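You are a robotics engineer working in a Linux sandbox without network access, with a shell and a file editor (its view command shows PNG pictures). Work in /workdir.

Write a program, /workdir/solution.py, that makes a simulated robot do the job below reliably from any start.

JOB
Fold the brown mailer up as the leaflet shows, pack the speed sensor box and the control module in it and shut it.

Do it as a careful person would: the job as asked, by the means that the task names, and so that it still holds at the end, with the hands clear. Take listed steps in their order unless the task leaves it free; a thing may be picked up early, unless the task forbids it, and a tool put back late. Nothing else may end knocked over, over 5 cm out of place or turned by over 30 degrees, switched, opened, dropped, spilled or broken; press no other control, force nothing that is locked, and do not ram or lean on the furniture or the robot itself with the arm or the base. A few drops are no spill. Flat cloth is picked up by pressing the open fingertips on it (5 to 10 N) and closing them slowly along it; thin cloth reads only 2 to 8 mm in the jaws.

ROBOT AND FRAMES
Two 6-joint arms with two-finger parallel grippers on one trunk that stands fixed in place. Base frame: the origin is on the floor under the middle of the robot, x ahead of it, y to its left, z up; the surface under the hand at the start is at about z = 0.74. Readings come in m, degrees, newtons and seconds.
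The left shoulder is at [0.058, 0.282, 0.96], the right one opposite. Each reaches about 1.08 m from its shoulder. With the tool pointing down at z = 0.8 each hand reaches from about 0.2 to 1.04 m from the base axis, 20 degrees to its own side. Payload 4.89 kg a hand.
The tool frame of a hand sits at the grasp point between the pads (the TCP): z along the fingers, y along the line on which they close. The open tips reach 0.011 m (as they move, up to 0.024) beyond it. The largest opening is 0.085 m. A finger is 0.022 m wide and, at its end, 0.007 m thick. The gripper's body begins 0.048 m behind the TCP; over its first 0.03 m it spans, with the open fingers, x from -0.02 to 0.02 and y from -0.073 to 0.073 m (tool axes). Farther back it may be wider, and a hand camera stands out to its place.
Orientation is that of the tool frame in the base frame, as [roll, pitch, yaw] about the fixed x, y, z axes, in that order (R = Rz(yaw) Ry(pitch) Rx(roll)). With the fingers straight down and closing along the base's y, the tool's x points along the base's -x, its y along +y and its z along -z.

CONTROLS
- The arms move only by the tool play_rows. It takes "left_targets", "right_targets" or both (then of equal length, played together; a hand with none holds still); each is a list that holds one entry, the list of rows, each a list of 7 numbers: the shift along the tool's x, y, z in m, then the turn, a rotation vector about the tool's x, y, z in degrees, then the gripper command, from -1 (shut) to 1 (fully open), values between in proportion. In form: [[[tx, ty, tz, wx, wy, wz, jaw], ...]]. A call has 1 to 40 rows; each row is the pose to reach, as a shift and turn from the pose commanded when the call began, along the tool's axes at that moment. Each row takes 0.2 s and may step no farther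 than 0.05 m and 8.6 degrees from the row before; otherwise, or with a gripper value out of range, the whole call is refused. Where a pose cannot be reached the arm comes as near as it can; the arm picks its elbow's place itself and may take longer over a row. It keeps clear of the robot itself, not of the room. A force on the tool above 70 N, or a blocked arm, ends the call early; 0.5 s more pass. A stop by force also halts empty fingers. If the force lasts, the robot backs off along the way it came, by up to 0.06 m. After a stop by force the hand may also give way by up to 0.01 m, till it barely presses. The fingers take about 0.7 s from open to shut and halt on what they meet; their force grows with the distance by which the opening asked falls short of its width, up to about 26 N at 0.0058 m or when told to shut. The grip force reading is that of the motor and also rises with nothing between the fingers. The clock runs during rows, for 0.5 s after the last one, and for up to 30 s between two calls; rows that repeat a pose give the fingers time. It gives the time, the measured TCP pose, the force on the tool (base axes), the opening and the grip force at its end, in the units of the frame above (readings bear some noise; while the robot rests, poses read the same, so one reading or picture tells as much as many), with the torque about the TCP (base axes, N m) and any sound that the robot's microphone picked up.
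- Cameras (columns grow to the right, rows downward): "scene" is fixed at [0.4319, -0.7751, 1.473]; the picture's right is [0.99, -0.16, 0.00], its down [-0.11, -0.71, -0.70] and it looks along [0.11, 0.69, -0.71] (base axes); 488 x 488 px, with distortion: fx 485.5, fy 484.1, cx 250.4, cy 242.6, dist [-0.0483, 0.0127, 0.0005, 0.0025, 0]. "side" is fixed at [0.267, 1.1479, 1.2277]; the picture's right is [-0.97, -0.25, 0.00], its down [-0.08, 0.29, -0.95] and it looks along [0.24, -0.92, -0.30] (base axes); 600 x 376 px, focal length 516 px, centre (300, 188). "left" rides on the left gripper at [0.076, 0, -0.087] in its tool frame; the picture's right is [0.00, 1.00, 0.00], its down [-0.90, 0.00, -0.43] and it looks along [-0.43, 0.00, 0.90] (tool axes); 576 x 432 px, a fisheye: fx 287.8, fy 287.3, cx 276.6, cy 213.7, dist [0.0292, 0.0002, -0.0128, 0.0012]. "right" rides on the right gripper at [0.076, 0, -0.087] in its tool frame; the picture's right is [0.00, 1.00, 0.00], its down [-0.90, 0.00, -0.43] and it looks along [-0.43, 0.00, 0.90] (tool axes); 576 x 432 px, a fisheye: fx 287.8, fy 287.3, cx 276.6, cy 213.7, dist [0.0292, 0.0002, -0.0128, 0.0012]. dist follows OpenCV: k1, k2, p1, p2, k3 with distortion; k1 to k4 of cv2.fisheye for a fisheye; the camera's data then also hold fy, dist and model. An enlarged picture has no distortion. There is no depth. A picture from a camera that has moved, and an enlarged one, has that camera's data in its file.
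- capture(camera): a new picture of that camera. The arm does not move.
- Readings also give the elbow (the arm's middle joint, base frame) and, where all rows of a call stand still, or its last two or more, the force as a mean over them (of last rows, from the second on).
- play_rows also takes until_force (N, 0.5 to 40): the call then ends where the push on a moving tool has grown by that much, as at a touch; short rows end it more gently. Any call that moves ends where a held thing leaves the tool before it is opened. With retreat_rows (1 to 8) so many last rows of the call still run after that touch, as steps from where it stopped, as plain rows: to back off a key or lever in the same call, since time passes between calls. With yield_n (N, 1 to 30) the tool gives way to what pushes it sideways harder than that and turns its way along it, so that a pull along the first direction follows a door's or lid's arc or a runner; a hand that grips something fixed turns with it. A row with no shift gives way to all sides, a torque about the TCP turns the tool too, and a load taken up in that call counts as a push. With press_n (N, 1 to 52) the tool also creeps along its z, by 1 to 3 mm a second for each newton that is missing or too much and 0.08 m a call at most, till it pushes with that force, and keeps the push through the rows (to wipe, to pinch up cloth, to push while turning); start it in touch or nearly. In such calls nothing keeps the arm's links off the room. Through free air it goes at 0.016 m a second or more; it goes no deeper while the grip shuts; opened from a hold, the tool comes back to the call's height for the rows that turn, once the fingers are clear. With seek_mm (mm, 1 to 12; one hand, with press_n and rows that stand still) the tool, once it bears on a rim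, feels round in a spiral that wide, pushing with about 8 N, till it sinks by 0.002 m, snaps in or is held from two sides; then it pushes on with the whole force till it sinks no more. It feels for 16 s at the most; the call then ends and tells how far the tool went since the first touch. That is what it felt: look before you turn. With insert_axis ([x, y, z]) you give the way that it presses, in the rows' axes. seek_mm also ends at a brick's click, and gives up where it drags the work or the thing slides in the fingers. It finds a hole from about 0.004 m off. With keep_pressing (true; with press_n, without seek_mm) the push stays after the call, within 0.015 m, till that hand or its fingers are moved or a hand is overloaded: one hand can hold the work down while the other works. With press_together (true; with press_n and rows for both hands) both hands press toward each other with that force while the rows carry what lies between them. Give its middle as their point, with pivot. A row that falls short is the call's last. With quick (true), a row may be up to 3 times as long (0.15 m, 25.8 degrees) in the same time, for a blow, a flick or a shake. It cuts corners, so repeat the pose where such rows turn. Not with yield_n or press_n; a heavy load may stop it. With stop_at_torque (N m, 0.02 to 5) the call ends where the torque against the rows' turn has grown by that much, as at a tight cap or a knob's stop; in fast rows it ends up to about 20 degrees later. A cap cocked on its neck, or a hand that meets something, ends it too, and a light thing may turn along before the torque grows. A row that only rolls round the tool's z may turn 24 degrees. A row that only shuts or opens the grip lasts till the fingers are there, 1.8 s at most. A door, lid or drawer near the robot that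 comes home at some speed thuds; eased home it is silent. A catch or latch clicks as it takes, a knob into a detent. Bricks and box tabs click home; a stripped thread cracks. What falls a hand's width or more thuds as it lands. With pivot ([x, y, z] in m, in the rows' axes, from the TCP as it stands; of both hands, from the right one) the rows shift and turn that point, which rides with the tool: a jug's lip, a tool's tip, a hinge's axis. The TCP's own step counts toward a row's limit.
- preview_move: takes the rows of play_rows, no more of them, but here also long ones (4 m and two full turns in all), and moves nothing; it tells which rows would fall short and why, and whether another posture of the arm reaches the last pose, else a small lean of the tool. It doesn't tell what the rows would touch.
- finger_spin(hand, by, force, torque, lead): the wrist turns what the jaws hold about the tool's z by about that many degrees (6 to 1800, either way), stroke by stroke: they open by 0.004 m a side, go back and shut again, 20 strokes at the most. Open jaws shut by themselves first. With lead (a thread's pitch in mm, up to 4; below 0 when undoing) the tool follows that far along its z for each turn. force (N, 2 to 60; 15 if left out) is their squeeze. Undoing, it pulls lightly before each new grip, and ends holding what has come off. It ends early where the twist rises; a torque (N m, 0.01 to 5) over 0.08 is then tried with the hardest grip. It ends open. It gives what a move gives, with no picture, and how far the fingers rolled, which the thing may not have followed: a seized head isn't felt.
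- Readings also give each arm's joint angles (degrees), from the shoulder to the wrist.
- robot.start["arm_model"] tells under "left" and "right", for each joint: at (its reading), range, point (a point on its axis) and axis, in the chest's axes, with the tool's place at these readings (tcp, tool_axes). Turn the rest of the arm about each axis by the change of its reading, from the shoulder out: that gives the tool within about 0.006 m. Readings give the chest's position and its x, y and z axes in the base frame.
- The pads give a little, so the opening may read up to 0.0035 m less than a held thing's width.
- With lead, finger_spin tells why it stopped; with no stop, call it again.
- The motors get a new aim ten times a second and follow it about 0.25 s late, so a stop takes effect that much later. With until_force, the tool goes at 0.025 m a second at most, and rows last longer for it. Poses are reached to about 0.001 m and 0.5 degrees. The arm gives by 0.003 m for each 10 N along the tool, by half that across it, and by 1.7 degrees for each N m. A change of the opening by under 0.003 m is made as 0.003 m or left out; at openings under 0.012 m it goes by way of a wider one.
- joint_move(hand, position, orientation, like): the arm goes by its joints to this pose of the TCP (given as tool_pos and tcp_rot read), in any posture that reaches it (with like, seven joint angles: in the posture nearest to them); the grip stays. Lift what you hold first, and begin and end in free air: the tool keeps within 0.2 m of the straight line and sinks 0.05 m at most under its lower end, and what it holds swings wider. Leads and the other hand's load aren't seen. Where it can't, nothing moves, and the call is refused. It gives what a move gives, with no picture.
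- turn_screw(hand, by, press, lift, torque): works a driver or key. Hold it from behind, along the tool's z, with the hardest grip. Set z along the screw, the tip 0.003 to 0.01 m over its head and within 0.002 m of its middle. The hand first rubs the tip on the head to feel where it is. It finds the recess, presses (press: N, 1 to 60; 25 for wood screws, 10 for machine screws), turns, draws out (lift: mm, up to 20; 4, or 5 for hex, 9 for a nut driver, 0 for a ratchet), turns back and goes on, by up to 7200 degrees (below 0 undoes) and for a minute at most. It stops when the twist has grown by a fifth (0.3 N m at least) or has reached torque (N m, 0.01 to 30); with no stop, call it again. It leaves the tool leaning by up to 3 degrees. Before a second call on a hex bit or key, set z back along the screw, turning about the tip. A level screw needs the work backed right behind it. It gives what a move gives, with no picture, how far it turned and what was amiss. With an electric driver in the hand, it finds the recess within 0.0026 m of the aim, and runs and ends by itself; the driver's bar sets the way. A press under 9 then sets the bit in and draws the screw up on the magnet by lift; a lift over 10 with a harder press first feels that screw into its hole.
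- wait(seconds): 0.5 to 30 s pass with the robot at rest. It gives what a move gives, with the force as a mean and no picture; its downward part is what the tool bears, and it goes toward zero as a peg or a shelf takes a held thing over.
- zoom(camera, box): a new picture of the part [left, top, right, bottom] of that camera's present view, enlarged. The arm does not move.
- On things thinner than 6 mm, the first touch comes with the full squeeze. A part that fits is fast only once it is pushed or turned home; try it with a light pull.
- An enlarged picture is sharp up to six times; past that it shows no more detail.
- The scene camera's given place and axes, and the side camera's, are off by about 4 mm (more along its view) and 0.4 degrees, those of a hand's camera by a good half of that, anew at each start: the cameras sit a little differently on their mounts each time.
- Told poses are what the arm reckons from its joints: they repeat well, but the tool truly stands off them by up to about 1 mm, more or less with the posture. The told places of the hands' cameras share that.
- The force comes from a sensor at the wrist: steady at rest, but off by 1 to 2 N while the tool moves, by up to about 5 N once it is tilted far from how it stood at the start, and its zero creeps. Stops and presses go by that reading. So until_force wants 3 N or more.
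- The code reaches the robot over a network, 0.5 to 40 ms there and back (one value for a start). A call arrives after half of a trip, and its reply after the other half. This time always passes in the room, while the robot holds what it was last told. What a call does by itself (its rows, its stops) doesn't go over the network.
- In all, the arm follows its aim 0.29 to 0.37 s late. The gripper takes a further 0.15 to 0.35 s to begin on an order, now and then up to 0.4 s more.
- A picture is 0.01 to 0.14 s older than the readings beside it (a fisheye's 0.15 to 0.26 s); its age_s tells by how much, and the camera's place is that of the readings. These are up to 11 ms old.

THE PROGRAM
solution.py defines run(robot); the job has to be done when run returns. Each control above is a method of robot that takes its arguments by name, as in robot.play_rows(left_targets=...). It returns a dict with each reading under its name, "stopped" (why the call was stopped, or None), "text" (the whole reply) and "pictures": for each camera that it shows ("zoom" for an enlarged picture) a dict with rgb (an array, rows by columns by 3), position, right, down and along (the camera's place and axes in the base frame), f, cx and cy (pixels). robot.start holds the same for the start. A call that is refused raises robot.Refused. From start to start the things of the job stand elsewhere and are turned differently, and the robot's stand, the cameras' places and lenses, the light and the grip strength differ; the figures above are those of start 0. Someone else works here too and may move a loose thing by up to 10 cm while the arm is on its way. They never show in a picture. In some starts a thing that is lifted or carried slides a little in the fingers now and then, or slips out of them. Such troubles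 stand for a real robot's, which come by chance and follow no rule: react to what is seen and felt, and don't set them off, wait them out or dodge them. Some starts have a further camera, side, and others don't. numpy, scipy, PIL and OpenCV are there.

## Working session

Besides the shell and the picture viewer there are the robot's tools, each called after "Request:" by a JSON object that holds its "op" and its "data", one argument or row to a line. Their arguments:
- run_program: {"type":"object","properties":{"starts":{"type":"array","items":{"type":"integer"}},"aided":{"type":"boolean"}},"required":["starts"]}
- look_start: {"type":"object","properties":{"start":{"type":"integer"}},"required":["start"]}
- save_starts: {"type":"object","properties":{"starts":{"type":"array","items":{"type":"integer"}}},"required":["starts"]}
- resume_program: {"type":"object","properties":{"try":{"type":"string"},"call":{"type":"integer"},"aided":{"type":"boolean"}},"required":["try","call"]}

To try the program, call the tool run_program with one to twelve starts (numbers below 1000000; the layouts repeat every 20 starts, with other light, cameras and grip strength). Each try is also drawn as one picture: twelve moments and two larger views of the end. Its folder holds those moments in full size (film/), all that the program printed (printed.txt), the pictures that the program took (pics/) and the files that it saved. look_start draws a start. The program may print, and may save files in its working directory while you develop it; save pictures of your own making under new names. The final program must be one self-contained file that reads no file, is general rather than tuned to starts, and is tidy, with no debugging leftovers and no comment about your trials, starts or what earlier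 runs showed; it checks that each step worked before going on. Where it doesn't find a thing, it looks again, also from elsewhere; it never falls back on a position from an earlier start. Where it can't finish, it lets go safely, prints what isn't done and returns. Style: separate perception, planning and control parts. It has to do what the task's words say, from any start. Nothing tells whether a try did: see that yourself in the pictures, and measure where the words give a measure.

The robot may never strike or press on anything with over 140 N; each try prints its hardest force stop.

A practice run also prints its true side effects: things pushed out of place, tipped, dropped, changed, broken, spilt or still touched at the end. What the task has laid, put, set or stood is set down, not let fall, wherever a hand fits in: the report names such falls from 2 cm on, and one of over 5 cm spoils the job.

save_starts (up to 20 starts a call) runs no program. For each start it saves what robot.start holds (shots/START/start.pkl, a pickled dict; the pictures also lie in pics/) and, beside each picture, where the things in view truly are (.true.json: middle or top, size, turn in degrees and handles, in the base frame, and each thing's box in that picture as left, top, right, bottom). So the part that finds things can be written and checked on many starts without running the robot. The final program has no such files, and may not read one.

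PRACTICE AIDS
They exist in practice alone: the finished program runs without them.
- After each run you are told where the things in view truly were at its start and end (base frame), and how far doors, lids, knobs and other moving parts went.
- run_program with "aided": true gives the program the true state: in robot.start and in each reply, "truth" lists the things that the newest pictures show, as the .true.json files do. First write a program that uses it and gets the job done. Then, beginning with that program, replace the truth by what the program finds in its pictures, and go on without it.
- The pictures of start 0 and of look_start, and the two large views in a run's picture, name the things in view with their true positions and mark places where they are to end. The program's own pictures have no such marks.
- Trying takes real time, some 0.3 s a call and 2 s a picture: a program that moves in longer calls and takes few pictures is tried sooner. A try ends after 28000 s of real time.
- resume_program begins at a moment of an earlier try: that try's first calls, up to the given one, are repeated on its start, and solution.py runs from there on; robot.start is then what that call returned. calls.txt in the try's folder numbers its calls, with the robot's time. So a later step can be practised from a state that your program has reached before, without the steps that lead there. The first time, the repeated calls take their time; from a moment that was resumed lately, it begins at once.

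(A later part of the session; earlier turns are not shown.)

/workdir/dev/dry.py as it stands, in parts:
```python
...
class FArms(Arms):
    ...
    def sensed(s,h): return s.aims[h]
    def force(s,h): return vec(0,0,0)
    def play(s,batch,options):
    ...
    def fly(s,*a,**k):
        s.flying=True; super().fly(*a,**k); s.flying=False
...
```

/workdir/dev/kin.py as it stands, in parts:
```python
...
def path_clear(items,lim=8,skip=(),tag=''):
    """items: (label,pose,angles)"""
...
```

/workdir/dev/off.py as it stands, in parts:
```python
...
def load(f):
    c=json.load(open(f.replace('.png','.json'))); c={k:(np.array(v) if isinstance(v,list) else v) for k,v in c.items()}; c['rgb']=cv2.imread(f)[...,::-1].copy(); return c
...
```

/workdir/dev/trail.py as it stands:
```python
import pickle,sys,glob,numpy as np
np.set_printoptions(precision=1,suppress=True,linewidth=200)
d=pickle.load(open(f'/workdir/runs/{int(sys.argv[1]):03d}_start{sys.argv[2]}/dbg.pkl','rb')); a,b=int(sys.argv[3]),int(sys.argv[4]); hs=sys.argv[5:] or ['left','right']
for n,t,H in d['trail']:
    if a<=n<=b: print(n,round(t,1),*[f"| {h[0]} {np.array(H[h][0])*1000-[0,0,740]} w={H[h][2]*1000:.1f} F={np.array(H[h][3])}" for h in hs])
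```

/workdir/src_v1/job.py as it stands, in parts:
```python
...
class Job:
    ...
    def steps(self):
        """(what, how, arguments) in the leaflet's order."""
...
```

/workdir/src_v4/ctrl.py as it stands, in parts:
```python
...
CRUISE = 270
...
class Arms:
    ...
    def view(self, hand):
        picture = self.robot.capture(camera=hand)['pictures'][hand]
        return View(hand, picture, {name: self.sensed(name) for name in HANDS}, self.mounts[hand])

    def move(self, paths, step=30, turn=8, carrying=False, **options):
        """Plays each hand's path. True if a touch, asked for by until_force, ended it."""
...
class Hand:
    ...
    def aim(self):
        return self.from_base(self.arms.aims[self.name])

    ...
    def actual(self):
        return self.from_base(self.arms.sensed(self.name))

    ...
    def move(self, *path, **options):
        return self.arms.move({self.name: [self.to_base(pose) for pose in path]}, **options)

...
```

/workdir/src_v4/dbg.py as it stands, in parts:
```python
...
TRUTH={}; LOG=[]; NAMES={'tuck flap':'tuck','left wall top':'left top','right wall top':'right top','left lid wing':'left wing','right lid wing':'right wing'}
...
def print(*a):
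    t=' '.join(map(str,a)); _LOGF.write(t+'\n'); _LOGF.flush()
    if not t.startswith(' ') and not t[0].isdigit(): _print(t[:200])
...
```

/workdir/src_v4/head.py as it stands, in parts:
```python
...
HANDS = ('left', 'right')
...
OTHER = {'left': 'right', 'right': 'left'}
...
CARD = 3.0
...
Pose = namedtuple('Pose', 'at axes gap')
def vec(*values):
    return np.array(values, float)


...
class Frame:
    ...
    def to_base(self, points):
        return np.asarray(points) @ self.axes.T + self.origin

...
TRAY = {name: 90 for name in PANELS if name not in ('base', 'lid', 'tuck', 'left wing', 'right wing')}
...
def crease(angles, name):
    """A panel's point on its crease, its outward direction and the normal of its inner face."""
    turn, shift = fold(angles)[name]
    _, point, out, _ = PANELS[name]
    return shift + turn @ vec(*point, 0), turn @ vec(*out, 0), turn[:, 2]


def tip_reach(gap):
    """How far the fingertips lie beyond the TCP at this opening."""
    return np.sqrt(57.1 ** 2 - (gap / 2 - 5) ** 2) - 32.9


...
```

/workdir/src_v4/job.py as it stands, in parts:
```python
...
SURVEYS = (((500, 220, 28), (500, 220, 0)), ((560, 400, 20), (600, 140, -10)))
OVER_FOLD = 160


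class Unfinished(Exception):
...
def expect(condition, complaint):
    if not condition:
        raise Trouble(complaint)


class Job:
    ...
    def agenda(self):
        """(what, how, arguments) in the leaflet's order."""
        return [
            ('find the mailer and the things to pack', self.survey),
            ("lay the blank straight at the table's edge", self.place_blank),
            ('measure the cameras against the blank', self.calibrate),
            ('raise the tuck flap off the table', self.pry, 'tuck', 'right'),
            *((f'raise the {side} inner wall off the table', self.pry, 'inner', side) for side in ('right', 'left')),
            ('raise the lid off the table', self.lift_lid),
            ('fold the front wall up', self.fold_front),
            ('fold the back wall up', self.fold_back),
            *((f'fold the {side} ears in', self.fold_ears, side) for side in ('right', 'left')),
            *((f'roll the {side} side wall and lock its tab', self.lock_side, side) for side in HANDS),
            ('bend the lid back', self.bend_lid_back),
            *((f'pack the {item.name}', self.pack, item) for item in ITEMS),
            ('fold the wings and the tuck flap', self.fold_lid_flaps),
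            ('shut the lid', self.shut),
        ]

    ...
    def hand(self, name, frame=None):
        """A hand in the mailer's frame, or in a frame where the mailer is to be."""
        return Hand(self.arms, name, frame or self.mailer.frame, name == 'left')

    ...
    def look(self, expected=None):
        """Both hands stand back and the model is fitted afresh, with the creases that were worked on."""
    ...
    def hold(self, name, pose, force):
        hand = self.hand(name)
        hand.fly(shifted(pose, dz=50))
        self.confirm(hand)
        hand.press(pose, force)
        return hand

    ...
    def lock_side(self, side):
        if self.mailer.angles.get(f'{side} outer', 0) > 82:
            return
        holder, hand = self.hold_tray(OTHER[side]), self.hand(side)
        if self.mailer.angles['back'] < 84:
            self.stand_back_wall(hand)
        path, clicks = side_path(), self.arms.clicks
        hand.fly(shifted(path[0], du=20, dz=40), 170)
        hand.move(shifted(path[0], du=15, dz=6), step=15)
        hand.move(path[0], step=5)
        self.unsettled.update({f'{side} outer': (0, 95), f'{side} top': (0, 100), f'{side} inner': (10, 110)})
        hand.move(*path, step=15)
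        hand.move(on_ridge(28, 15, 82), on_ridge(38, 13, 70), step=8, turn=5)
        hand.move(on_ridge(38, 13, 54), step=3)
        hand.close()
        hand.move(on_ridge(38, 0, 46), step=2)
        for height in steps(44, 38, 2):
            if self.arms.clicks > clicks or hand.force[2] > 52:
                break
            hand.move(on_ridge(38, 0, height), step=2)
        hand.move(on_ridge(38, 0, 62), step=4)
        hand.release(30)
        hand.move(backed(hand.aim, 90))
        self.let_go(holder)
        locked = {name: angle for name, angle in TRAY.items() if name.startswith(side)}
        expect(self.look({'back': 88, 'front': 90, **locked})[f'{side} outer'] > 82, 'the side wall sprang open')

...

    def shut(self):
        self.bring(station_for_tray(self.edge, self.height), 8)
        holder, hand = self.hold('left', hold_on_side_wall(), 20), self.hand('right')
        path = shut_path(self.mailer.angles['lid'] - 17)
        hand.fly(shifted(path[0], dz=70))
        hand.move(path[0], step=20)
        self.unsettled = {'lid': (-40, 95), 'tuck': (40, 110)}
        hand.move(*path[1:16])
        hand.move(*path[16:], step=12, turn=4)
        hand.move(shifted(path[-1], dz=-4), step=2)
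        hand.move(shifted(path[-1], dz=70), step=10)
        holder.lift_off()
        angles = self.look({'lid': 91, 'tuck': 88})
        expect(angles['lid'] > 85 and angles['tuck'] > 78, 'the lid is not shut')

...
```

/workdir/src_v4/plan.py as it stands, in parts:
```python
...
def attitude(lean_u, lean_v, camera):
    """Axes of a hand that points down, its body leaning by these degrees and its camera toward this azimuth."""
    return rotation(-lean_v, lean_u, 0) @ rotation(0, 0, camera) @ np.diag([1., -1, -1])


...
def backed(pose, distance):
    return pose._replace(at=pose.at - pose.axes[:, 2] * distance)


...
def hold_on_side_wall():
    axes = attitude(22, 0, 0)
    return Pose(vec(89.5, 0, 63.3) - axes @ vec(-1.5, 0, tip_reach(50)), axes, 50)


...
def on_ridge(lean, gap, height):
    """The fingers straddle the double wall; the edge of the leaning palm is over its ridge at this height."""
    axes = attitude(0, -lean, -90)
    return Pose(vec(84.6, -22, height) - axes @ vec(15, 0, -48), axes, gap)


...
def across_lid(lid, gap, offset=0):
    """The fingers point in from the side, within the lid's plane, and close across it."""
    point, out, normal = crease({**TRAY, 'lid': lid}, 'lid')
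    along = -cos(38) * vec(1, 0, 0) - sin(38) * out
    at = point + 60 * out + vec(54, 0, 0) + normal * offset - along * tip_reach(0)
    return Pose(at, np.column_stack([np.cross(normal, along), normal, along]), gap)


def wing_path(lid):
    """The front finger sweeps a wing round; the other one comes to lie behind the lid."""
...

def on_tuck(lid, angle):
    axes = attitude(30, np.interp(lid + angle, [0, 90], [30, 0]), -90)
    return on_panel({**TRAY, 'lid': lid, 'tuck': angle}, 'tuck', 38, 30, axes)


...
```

```bash
cd /workdir; for s in 11 6 12 13 14 15 16 17 18; do echo "== $s"; grep -E "!|confirm|Trouble|fell" runs/052_start$s/log.txt | cut -c1-170; grep -E "^[0-9]+ " runs/052_start$s/log.txt | sed 's/.* F=//' | tr '\n' ' '; echo; done
```

```text
== 11
Trouble while trying to lay the blank straight at the table's edge: the control module is not in the fingers.
1 14 2 32 31 31 34 42 45 2 2 57 32 3 2 1 5 21 
== 6
1 12 3 31 28 32 35 40 43 3 3 35 37 3 3 3 5 20 
== 12
2 15 3 28 30 29 33 40 45 5 3 59 44 5 3 3 6 22 
== 13
Trouble while trying to pack the control module: the control module is not in the mailer.
  [400] look at [-10.7 -35.5] -3.1 mis 0.000 err [0.  0.2] -0.1 lid=38/37 tuck=68/68 Rtop=90/82!
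Trouble while trying to shut the lid: the lid is not shut.
  [403] look at [-10.6 -35.6] -3.1 mis 0.001 err [0.1 0. ] -0.2 Rtop=90/82!
  [421] look at [-10.7 -35.4] -3.1 mis 0.000 err [ 0.3 -0.1] -0.2 lid=91/91 tuck=88 Rtop=90/82!
4 12 4 30 29 28 32 40 42 6 4 34 44 5 5 4 10 36 
== 14
Trouble while trying to lay the blank straight at the table's edge: it slipped from the fingers.
2 14 2 31 30 29 35 40 43 2 3 44 39 3 1 2 5 21 
== 15
2 17 2 31 32 29 34 44 46 2 3 31 25 4 3 2 6 23 
== 16
1 13 3 33 31 30 35 43 45 4 4 55 37 4 3 3 7 19 
== 17
Trouble while trying to pack the speed sensor box: the fingers met something beside the speed sensor box.
  [396] look at [0.8 2.3] -1.3 mis 0.004 err [ 2.1 -0.7] 0.0 lid=90 tuck=88 Rwing=111/103!
2 12 3 32 30 31 34 41 43 3 4 43 38 4 4 4 7 22 
== 18
2 14 2 29 30 30 32 43 44 2 3 39 47 3 2 3 7 21 
```

```bash
cd /workdir; python3 - <<'E'
import pickle,glob,re,numpy as np
np.set_printoptions(precision=1,suppress=True,linewidth=200)
for d in sorted(glob.glob('runs/04[69]_start*')+glob.glob('runs/05[12]_start*')):
    D=pickle.load(open(d+'/dbg.pkl','rb')); S=D['states']; L=open(d+'/log.txt').read()
    clicks=[int(x) for x in re.findall(r'\[(\d+)\] NOTE.*click',L)]
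    o=[]
    for k,h in((11,'left'),(12,'right')):
        if k+1 not in S: continue
        a,b=S[k]['n'],S[k+1]['n']
        o.append(' '.join(f"{H[h][3][2]:.0f}{'*' if n in clicks else ''}" for n,t,H in D['trail'] if a<n<=b and (H[h][3][2]>8 or n in clicks)))
    if o: print(d[5:],' | '.join(o))
E
```

```text
046_start0 20 23 34* | 21 22 34*
046_start2 23 20 36* | 19 26 47 36*
046_start4 20 20 42 40* | 21 20 37*
046_start5 19 26 26* | 24 25 44*
046_start7 20 20 36 35* | 20 19 37*
046_start8 25 16 40* | 20 19 39 43 47*
049_start11 24 27 41* | 21 27 36*
049_start19 19 17 37 40 39* | 20 24 37*
049_start9 19 13 31* | 20 27 38*
051_start10 17 22 34* | 20 23 38*
052_start11 22 20 57* | 21 27 32*
052_start12 17* 58 15 | 21 26 43*
052_start13 19 26 33* | 21 18 43 42*
052_start14 21 31 44* | 21 28 39*
052_start15 23 22 30* | 19 9 24*
052_start16 20 22 33 55* | 18 29 25 37*
052_start17 26 32 37 40 43* | 22 28 38*
052_start18 21 15 39* | 21 18 38 46 43*
052_start6 23 23 35* | 22 20 36 37*
```

```bash
cd /workdir; python3 - <<'E'
p='src/job.py'; s=open(p).read()
s=s.replace('''        hand.move(on_ridge(38, 0, 46), step=2)
        for height in steps(44, 38, 2):
''','''        for height in (48, 46, 44, 42, 40, 38):
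''')
s=s.replace("self.hold('left', hold_on_side_wall(), 20)","self.hold('left', hold_on_side_wall(), 30)")
s=s.replace('''        hand.move(*path[1:16])
''','''        hand.move(*path[1:16])
        expect(holder.force[2] > 12, 'the mailer slid from under the fingers')
''')
open(p,'w').write(s)
p='src/plan.py'; s=open(p).read()
s=s.replace("axes @ vec(-1.5, 0, tip_reach(50)), axes, 50)","axes @ vec(-1.5, 0, tip_reach(62)), axes, 62)")
open(p,'w').write(s)
E
cat > src/extra.py <<'E'

def _sq(hand, lid, path):
    hand.move(path[0][1], step=20)
    hand.move(*(pose for _, pose in path))
    print('  gap at 150', hand.aim.gap, hand.actual.gap)
    g={'left':12,'right':15}[hand.name]
    hand.move(across_lid(lid, g, g/2-1.5), across_lid(lid, g, g/2-1.5), step=4)
    hand.arms.view(OTHER[hand.name]); hand.arms.robot.capture(camera='scene')
    print('  squeezed', hand.name, hand.actual.gap, hand.force, {k:v.get('now') for k,v in TRUTH.items() if 'wing' in k})
Job.squeeze_wing=staticmethod(_sq)
E
python3 - <<'E'
exec(open('/workdir/dev/kin.py').read())
p=wing_path(-41); print([(round(a),round(q.gap,1)) for a,q in p[-8:]]); print(p[-1][1].at, across_lid(-41,15,6).at, across_lid(-41,0,1.5).at)
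E
python3 dev/dry.py "260,steps_=[17],card=True,leaf=390"; ./m.py 52_14 16
```

```text
[(96, np.float64(37.7)), (104, np.float64(36.8)), (111, np.float64(34.7)), (119, np.float64(31.8)), (127, np.float64(28.2)), (135, np.float64(24.8)), (142, np.float64(21.6)), (150, np.float64(18.0))]
[ 75.3  89.6 116.6] [ 72.9  96.  121.7] [ 72.9  99.4 118.7]
T 17 the mailer slid from under the fingers
edge 260 du 0 dv 0 yaw 0 rows 2158
resume 052_start14 call 360
```

```bash
cd /workdir; sed -i 's/def force(s,h): return vec(0,0,0)/def force(s,h): return vec(0,0,30)/' dev/dry.py; python3 dev/dry.py "260,steps_=[17],card=True,leaf=390"
```

```text
edge 260 du 0 dv 0 yaw 0 rows 2216
```

Request:
{"op": "resume_program", "data": {
  "try": "052_start14",
  "call": 360,
  "aided": true
}}

```text
start 14: the program ran to its end; ended at 1160 s after 249 calls; force stops 0; side effects: none; picture: runs/053_start14/film.png
truly, at the start (base frame, m): brown mailer middle [0.483, -0.047, 0.741], turned 1.0 degrees; speed sensor box middle [0.44, 0.324, 0.749], turned 142.0 degrees; brown mailer inside top [0.483, -0.043, 0.743], turned 1.0 degrees; control module middle [0.497, -0.255, 0.749], turned 48.0 degrees; brown mailer tuck flap middle [0.479, 0.19, 0.741], turned to -0.0 degrees (shut 90.0, open 0.0); brown mailer lid middle [0.48, 0.114, 0.741], turned to -0.0 degrees (shut 90.0, open 0.0); brown mailer front wall middle [0.484, -0.129, 0.741], turned to 0.0 degrees (shut 90.0, open 0.0); brown mailer right lid wing middle [0.579, 0.116, 0.741], turned to 0.0 degrees (shut 90.0, open 0.0); brown mailer right front ear middle [0.592, -0.126, 0.741], turned to -0.0 degrees (shut 90.0, open 0.0); brown mailer left lid wing middle [0.382, 0.112, 0.741], turned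 to 0.0 degrees (shut 90.0, open 0.0); brown mailer left front ear middle [0.377, -0.129, 0.741], turned to -0.0 degrees (shut 90.0, open 0.0); brown mailer back wall middle [0.482, 0.034, 0.741], turned to -0.0 degrees (shut 90.0, open 0.0); brown mailer right back ear middle [0.589, 0.034, 0.741], turned to 0.0 degrees (shut 90.0, open 0.0); brown mailer right outer wall middle [0.602, -0.045, 0.741], turned to -0.0 degrees (shut 90.0, open 0.0); brown mailer right wall top middle [0.635, -0.045, 0.741], turned to -0.0 degrees (shut 90.0, open 0.0); brown mailer left back ear middle [0.374, 0.031, 0.741], turned to 0.0 degrees (shut 90.0, open 0.0)
truly, at the end (base frame, m): brown mailer middle [0.409, -0.022, 0.741], turned -68.0 degrees; speed sensor box middle [0.399, -0.025, 0.752], turned 114.0 degrees; brown mailer inside top [0.412, -0.02, 0.743], turned -68.0 degrees; control module middle [0.396, -0.031, 0.77], turned 115.0 degrees; brown mailer right lid wing middle [0.487, -0.068, 0.856], turned to 102.9 degrees (shut 90.0, open 0.0); brown mailer tuck flap middle [0.497, 0.014, 0.915], turned to 33.4 degrees (shut 90.0, open 0.0); brown mailer left lid wing middle [0.44, 0.097, 0.846], turned to 1.3 degrees (shut 90.0, open 0.0); brown mailer right wall top middle [0.441, -0.101, 0.802], turned to 87.4 degrees (shut 90.0, open 0.0); brown mailer lid middle [0.477, 0.006, 0.845], turned to -29.6 degrees (shut 90.0, open 0.0); brown mailer right back ear middle [0.467, -0.09, 0.77], turned to 89.5 degrees (shut 90.0, open 0.0); brown mailer right outer wall middle [0.442, -0.104, 0.772], turned to 89.5 degrees (shut 90.0, open 0.0); brown mailer right inner wall middle [0.439, -0.097, 0.773], turned to 92.0 degrees (shut 90.0, open 0.0); brown mailer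 right front ear middle [0.414, -0.112, 0.77], turned to 89.4 degrees (shut 90.0, open 0.0); brown mailer left wall top middle [0.377, 0.057, 0.802], turned to 86.6 degrees (shut 90.0, open 0.0); brown mailer left back ear middle [0.403, 0.068, 0.77], turned to 89.5 degrees (shut 90.0, open 0.0); brown mailer back wall middle [0.456, -0.003, 0.772], turned to 91.1 degrees (shut 90.0, open 0.0)
truly, parts that move: brown mailer tuck flap turns from 90 (shut) to 0 (open) degrees: -0 at the start, -0 to 57 on the way, 33.4 at the end; brown mailer lid turns from 90 (shut) to 0 (open) degrees: -0 at the start, -79.1 to 11.7 on the way, -29.6 at the end; brown mailer front wall turns from 90 (shut) to 0 (open) degrees: 0 at the start, 0 to 156.1 on the way, 90.4 at the end; brown mailer right lid wing turns from 90 (shut) to 0 (open) degrees: 0 at the start, 0 to 172 on the way, 102.9 at the end; brown mailer right front ear turns from 90 (shut) to 0 (open) degrees: -0 at the start, -61.2 to 159.7 on the way, 89.4 at the end; brown mailer left lid wing turns from 90 (shut) to 0 (open) degrees: 0 at the start, -0.1 to 1.3 on the way, 1.3 at the end; brown mailer left front ear turns from 90 (shut) to 0 (open) degrees: -0 at the start, -61.2 to 159.6 on the way, 89.4 at the end; brown mailer back wall turns from 90 (shut) to 0 (open) degrees: -0 at the start, -0 to 155.6 on the way, 91.1 at the end
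Trouble while trying to fold the wings and the tuck flap: a flap of the lid sprang back.
Trouble while trying to fold the wings and the tuck flap: a flap of the lid sprang back.
Trouble while trying to fold the wings and the tuck flap: a flap of the lid sprang back.
Trouble while trying to fold the wings and the tuck flap: a flap of the lid sprang back.
Trouble while trying to fold the wings and the tuck flap: a flap of the lid sprang back.
Trouble while trying to fold the wings and the tuck flap: a flap of the lid sprang back.
Not done: fold the wings and the tuck flap; shut the lid.
```

```bash
cd /workdir; cut -c1-220 runs/053_start14/log.txt | head -30; python3 dev/trail.py 53 14 360 392 | cut -c1-200
```

```text
  gap at 150 18.01021605160793 17.8
  squeezed right 15.2 [ 0.8 -0.   0.2] {'left wing': 0.0, 'right wing': 156.6}
  gap at 150 18.01021605160793 18.5
  squeezed left 11.1 [-0.2  1.5 -2.9] {'left wing': 1.3, 'right wing': 171.1}
  [389] look at [ 26.5 -21.9] 21.7 mis 0.002 err [ 0.3 -0.1] -0.2 lid=-28/-30 tuck=34/33 Lwing=3/1 Rwing=106/101
Trouble while trying to fold the wings and the tuck flap: a flap of the lid sprang back.
  [392] look at [ 26.8 -21.6] 21.7 mis 0.002 err [0.7 0. ] -0.2
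  [399] pinch at [0.9 0.5] 0.1  err [0.7 0.9] -0.2 back=88/90
  [404] look at [0.4 0.3] 0.1 mis 0.001 err [0.1 0.6] -0.2 front=93 back=88
  gap at 150 18.010216051607912 18.5
  squeezed right 15.2 [ 0.3 -0.3  1.4] {'left wing': 0.1, 'right wing': 157.5}
  gap at 150 18.010216051607912 18.1
  squeezed left 11.1 [-0.4  0.7 -2.9] {'left wing': 1.3, 'right wing': 167.2}
  [433] look at [ 19.5 -36.5] 20.4 mis 0.024 err [0.3 0.4] -0.2 lid=-24/-30 tuck=33/33 Lwing=88/1 Rwing=121/101
Trouble while trying to fold the wings and the tuck flap: a flap of the lid sprang back.
  [436] look at [ 19.5 -36.4] 20.4 mis 0.024 err [0.4 0.5] -0.2 lid=-24/-30! Lwing=88/1! Rwing=121/101!
  [443] pinch at [ 0.4 -0.4] -0.2  err [0.4 0.2] -0.4 back=86/90 lid=-24/-32!
  [448] look at [ 0.1 -0.4] 0.3 mis 0.000 err [0.1 0.3] -0.0 front=93 back=91
  gap at 150 18.010216051607912 18.1
  squeezed right 15.5 [0.2 0.5 1.2] {'left wing': 0.0, 'right wing': 156.4}
  gap at 150 18.010216051607912 18.5
  squeezed left 12.6 [ 0.7  1.4 -2.2] {'left wing': 1.3, 'right wing': 168.0}
  [477] look at [ 21.7 -32.8] 20.6 mis 0.023 err [0.2 0.1] -0.5 lid=-28/-30 tuck=34/33 Lwing=82/1 Rwing=116/101
Trouble while trying to fold the wings and the tuck flap: a flap of the lid sprang back.
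  [480] look at [ 21.7 -32.7] 20.6 mis 0.023 err [ 0.3 -0.2] -0.3 Lwing=82/1! Rwing=116/101!
  [487] pinch at [-0.5  0.6] 0.2  err [0.3 1. ] -0.2 back=89/90
  [492] look at [-0.4  0.1] 0.2 mis 0.000 err [0.2 0.5] -0.1 front=93 back=91
  gap at 150 18.010216051607912 18.5
  squeezed right 13.700000000000001 [ 0.9  0.4 -0.7] {'left wing': 0.3, 'right wing': 159.6}
  gap at 150 18.010216051607912 18.5
361 712.1 | l [585.2 153.6 164.5] w=44.4 F=[ 1.3 -0.2 -3.2] | r [ 549.9 -209.7  276.8] w=85.1 F=[1.2 0.6 0.8]
363 715.9 | l [585.2 153.7 164.7] w=44.4 F=[ 1.4 -0.7 -3.3] | r [ 611.2 -169.3  117.1] w=44.0 F=[0.3 0.7 1.7]
364 717.9 | l [547.1  73.4 118.6] w=44.4 F=[ 1.5  0.3 -2.6] | r [ 611.2 -169.3  117.2] w=44.0 F=[0.1 0.8 1.9]
365 719.5 | l [547.1  73.4 118.7] w=3.0 F=[ 1.2  0.2 -3. ] | r [ 611.3 -169.3  117.2] w=44.0 F=[0.2 0.4 1.8]
366 720.9 | l [547.2  73.4 118.8] w=3.0 F=[ 1.7 -0.2 -2.5] | r [ 583.1 -114.1   84.2] w=44.0 F=[0.2 0.3 1.2]
367 726.1 | l [547.3  74.4 118.8] w=3.0 F=[ 2.3  2.6 -3.5] | r [536.5 -74.6 117.4] w=17.8 F=[ 0.4 -1.5  2.7]
368 728.1 | l [547.4  74.  118.9] w=3.0 F=[ 3.2  0.5 -2.4] | r [542.9 -71.6 121.8] w=15.2 F=[ 0.  -0.8  0.2]
371 729.8 | l [547.5  73.9 118.9] w=44.0 F=[ 2.  -0.6 -3.3] | r [543.  -71.4 122. ] w=15.5 F=[0.9 0.9 1.5]
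372 731.4 | l [605.3 164.5 112. ] w=44.0 F=[ 1.7 -0.2 -3.2] | r [543.  -71.6 122. ] w=15.2 F=[ 0.9 -0.2  1.7]
373 732.5 | l [581.9 116.8  84.7] w=44.0 F=[ 1.4  0.3 -2.7] | r [543.  -71.5 122.1] w=15.2 F=[1.8 0.4 1.2]
374 737.8 | l [535.2  75.7 116.3] w=18.5 F=[ 1.5 -0.6 -3.1] | r [543.1 -71.6 122. ] w=15.5 F=[ 1.3 -0.5  1. ]
375 739.8 | l [543.5  73.8 121.1] w=11.1 F=[ 1.5 -0.2 -2.9] | r [543.1 -71.6 122. ] w=15.5 F=[1.5 0.1 0.9]
378 741.4 | l [543.4  73.8 121.1] w=11.1 F=[ 1.5 -0.2 -2.6] | r [543.1 -71.7 122. ] w=18.9 F=[1.2 0.2 1.3]
379 744.2 | l [543.5  73.8 121.1] w=11.1 F=[ 1.3 -0.1 -2.4] | r [ 537.6 -109.4  114. ] w=44.4 F=[0.9 0.4 1. ]
380 745.4 | l [543.4  73.7 121.1] w=11.1 F=[ 1.2 -0.1 -3.1] | r [ 569.9 -173.7  151.6] w=44.4 F=[0.5 1.3 1.2]
381 748.8 | l [543.5  73.9 121.1] w=11.1 F=[ 1.4 -0.6 -3.1] | r [625.3 -60.  204.3] w=0.0 F=[0.  0.4 1.6]
382 755.0 | l [543.5  73.8 121.1] w=11.1 F=[ 1.3  0.1 -3.3] | r [585.8 -35.5 188.4] w=0.0 F=[0.6 0.  1.5]
383 756.4 | l [543.5  73.7 121. ] w=11.1 F=[ 1.2 -0.2 -3.3] | r [ 585.9 -136.1  218.4] w=0.0 F=[0.4 0.  1.5]
384 757.8 | l [543.4  73.7 121.1] w=18.5 F=[ 1.3 -0.2 -3.2] | r [ 586.  -135.5  218. ] w=0.0 F=[-0.2  0.3  1.5]
385 760.6 | l [536.7 112.2 112.9] w=44.8 F=[ 1.8 -0.9 -2.9] | r [ 585.9 -135.7  218.1] w=0.0 F=[0.1 0.3 1.7]
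386 762.7 | l [568.2 174.9 150.6] w=44.8 F=[ 1.6 -0.2 -3.3] | r [ 586.  -135.6  218. ] w=0.0 F=[0.2 0.2 1.5]
387 766.3 | l [548.6 209.2 275.8] w=84.7 F=[ 1.   0.6 -1.1] | r [ 547.9 -209.6  276.9] w=84.7 F=[0.6 0.5 1.1]
390 768.0 | l [549.5 209.8 276.7] w=84.7 F=[ 0.7  0.1 -1.6] | r [ 549.9 -210.2  276.7] w=84.7 F=[1.1 0.4 1.3]
```

View /workdir/runs/053_start14/film.png

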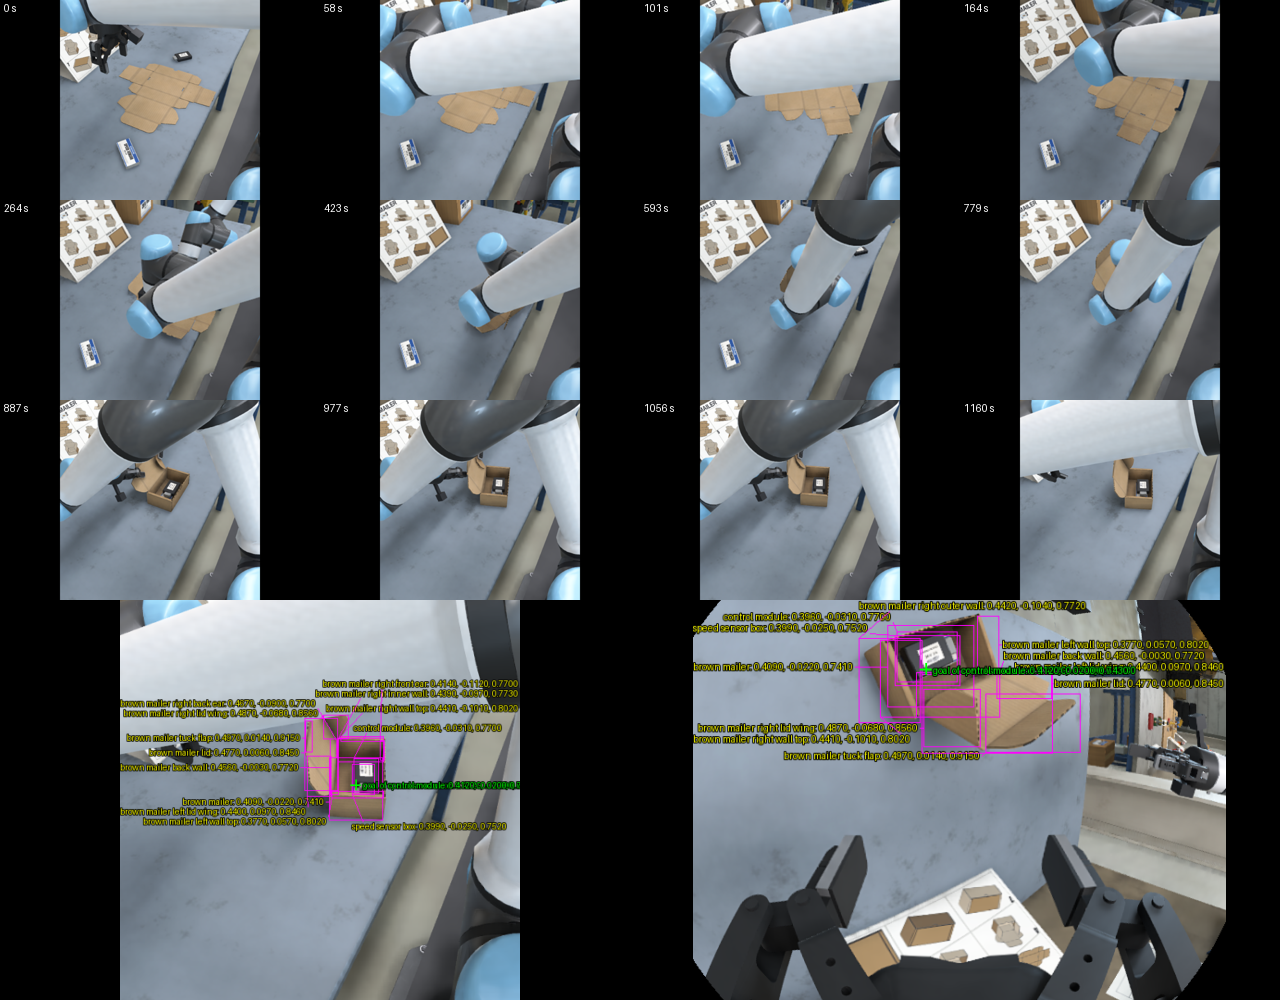

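```bash
cd /workdir; python3 - <<'E'
p='src/plan.py'; s=open(p).read()
s=s.replace('''def on_tuck(lid, angle):''','''def inside_wing(lid, angle):
    """The side of the shut fingers bears on a wing's inner face, at its free edge."""
    point, out, normal = crease({**TRAY, 'lid': lid, 'right wing': angle}, 'right wing')
    edge = point + 61 * crease({**TRAY, 'lid': lid}, 'lid')[1] + 51 * out + normal * CARD / 2
    axes = attitude(16, -18, 0)
    return Pose(edge - axes @ vec(11, 0, tip_reach(0) - 17), axes, 0)


def on_tuck(lid, angle):''')
open(p,'w').write(s)
p='src/job.py'; s=open(p).read()
s=s.replace('''            ('shut the lid', self.shut),
''','''            ('set the wings square', self.square_wings),
            ('shut the lid', self.shut),
''')
s=s.replace('''    def shut(self):''','''    def square_wings(self):
        """Both hands ease the over-folded wings outward at once, so that their pushes cancel."""
        lid, hands = self.mailer.angles['lid'], [self.hand(name) for name in HANDS]
        first = inside_wing(lid, 120)
        self.arms.fly({hand.name: hand.to_base(backed(first, 60)) for hand in hands}, self.height + CRUISE)
        self.unsettled = {'lid': (-70, 0), 'left wing': (60, 120), 'right wing': (60, 120)}
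        for path, step in (([first], 15), ([inside_wing(lid, SQUARE_WING)] * 2, 3), ([first, backed(first, 60)], 15)):
            self.arms.move({hand.name: list(map(hand.to_base, path)) for hand in hands}, step=step)
        angles = self.look({'left wing': 94, 'right wing': 94})
        expect(min(angles['left wing'], angles['right wing']) > 78, 'a wing stands out')

    def shut(self):''')
s=s.replace("OVER_FOLD = 160\n","OVER_FOLD = 160\nSQUARE_WING = 93\n")
s=s.replace('''        for height in (48, 46, 44, 42, 40, 38):
            if self.arms.clicks > clicks or hand.force[2] > 52:
                break
            hand.move(on_ridge(38, 0, height), step=2)
''','''        for height in range(48, 35, -2):
            hand.move(on_ridge(38, 0, height), step=2)
            if hand.force[2] > (45 if self.arms.clicks > clicks else 54):
                break
''')
open(p,'w').write(s)
E
cat > src/extra.py <<'E'

_sw=Job.square_wings
def _sq(self):
    global SQUARE_WING
    for SQUARE_WING in (96,91,84):
        _sw(self)
Job.square_wings=_sq
E
python3 dev/dry.py "260,steps_=[17],card=True,leaf=390" "460,steps_=[17],card=True,leaf=390" "260,du=15,dv=-35,yaw=-8,steps_=[17],card=True,leaf=390"; python3 - <<'E'
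exec(open('/workdir/dev/kin.py').read())
for lid in(-30,-38,-45):
    f=inside_wing(lid,120)
    A_={**TRAY,'lid':lid,'tuck':58,'left wing':104,'right wing':104}
    path_clear([(d,backed(f,d),A_) for d in range(0,60,5)],lim=15,tag=f'in {lid}')
    path_clear([(a,inside_wing(lid,a),{**A_,'right wing':a}) for a in (104,93)],lim=15,tag=f'push {lid}')
E
./m.py 52_14 16
```

```text
edge 260 du 0 dv 0 yaw 0 rows 2273
   17 set the wings square l|r:24
edge 460 du 0 dv 0 yaw 0 rows 2269
   17 set the wings square l|r:24
edge 260 du 15 dv -35 yaw -8 rows 2281
   17 set the wings square l|r:24
in -30 coupler|tuck:2@0 knuckle|Rwing:6@0 link|Rwing:7@0 pad|Rwing:8@10 fback|Rwing:12@20
push -30 pad|Rwing:-3@93 fback|Rwing:1@93 coupler|tuck:9@104 knuckle|Rwing:10@104 link|Rwing:13@104
in -38 knuckle|Rwing:7@0 link|Rwing:8@0 pad|Rwing:9@5 coupler|tuck:11@0 fback|Rwing:13@5
push -38 pad|Rwing:-2@93 fback|Rwing:1@93 knuckle|Rwing:12@104 link|Rwing:14@104
in -45 knuckle|Rwing:8@0 link|Rwing:8@0 pad|Rwing:9@15 fback|Rwing:13@10
push -45 pad|Rwing:-2@93 fback|Rwing:2@93 knuckle|Rwing:13@104
resume 052_start14 call 360
```

```bash
cd /workdir && ls && ls src && cat src/extra.py && wc -l src/*.py && cat m.py
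```

```text
__pycache__
b.sh
dev
m.py
mont.py
pics
runs
shots
solution.py
src
src_v1
src_v2
src_v3
src_v4
start0
tr.py
v
ctrl.py
dbg.py
extra.py
head.py
job.py
plan.py
see.py

_sw=Job.square_wings
def _sq(self):
    global SQUARE_WING
    for SQUARE_WING in (96,91,84):
        _sw(self)
Job.square_wings=_sq
  184 src/ctrl.py
   74 src/dbg.py
    7 src/extra.py
  147 src/head.py
  505 src/job.py
  358 src/plan.py
  306 src/see.py
 1581 total
#!/usr/bin/env python3
"""./m.py [final | LAST | RUN STEP [LAST]]  -> solution.py"""
import sys,glob,pickle,py_compile,os
os.chdir('/workdir'); a=sys.argv[1:]
s=''.join(open(f'src/{f}.py').read() for f in('head','see','plan','ctrl','job'))
if a!=['final']:
    st=None; first=0; last=None
    if len(a)==1: last=int(a[0])
    if len(a)>=2:
        r,_,n=a[0].partition('_'); d=glob.glob(f'runs/{int(r):03d}_start{n or "*"}')[0]; first=int(a[1]); st=pickle.load(open(d+'/dbg.pkl','rb'))['states'][first]; last=int(a[2]) if len(a)>2 else None
        print('resume',d.split('/')[1],'call',st['n'])
    s+=open('src/dbg.py').read()+f'FIRST,LAST,RESUME={first},{last},{st!r}\n'
    if os.path.exists('src/extra.py'): s+=open('src/extra.py').read()
open('solution.py','w').write(s); py_compile.compile('solution.py',doraise=True)
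```

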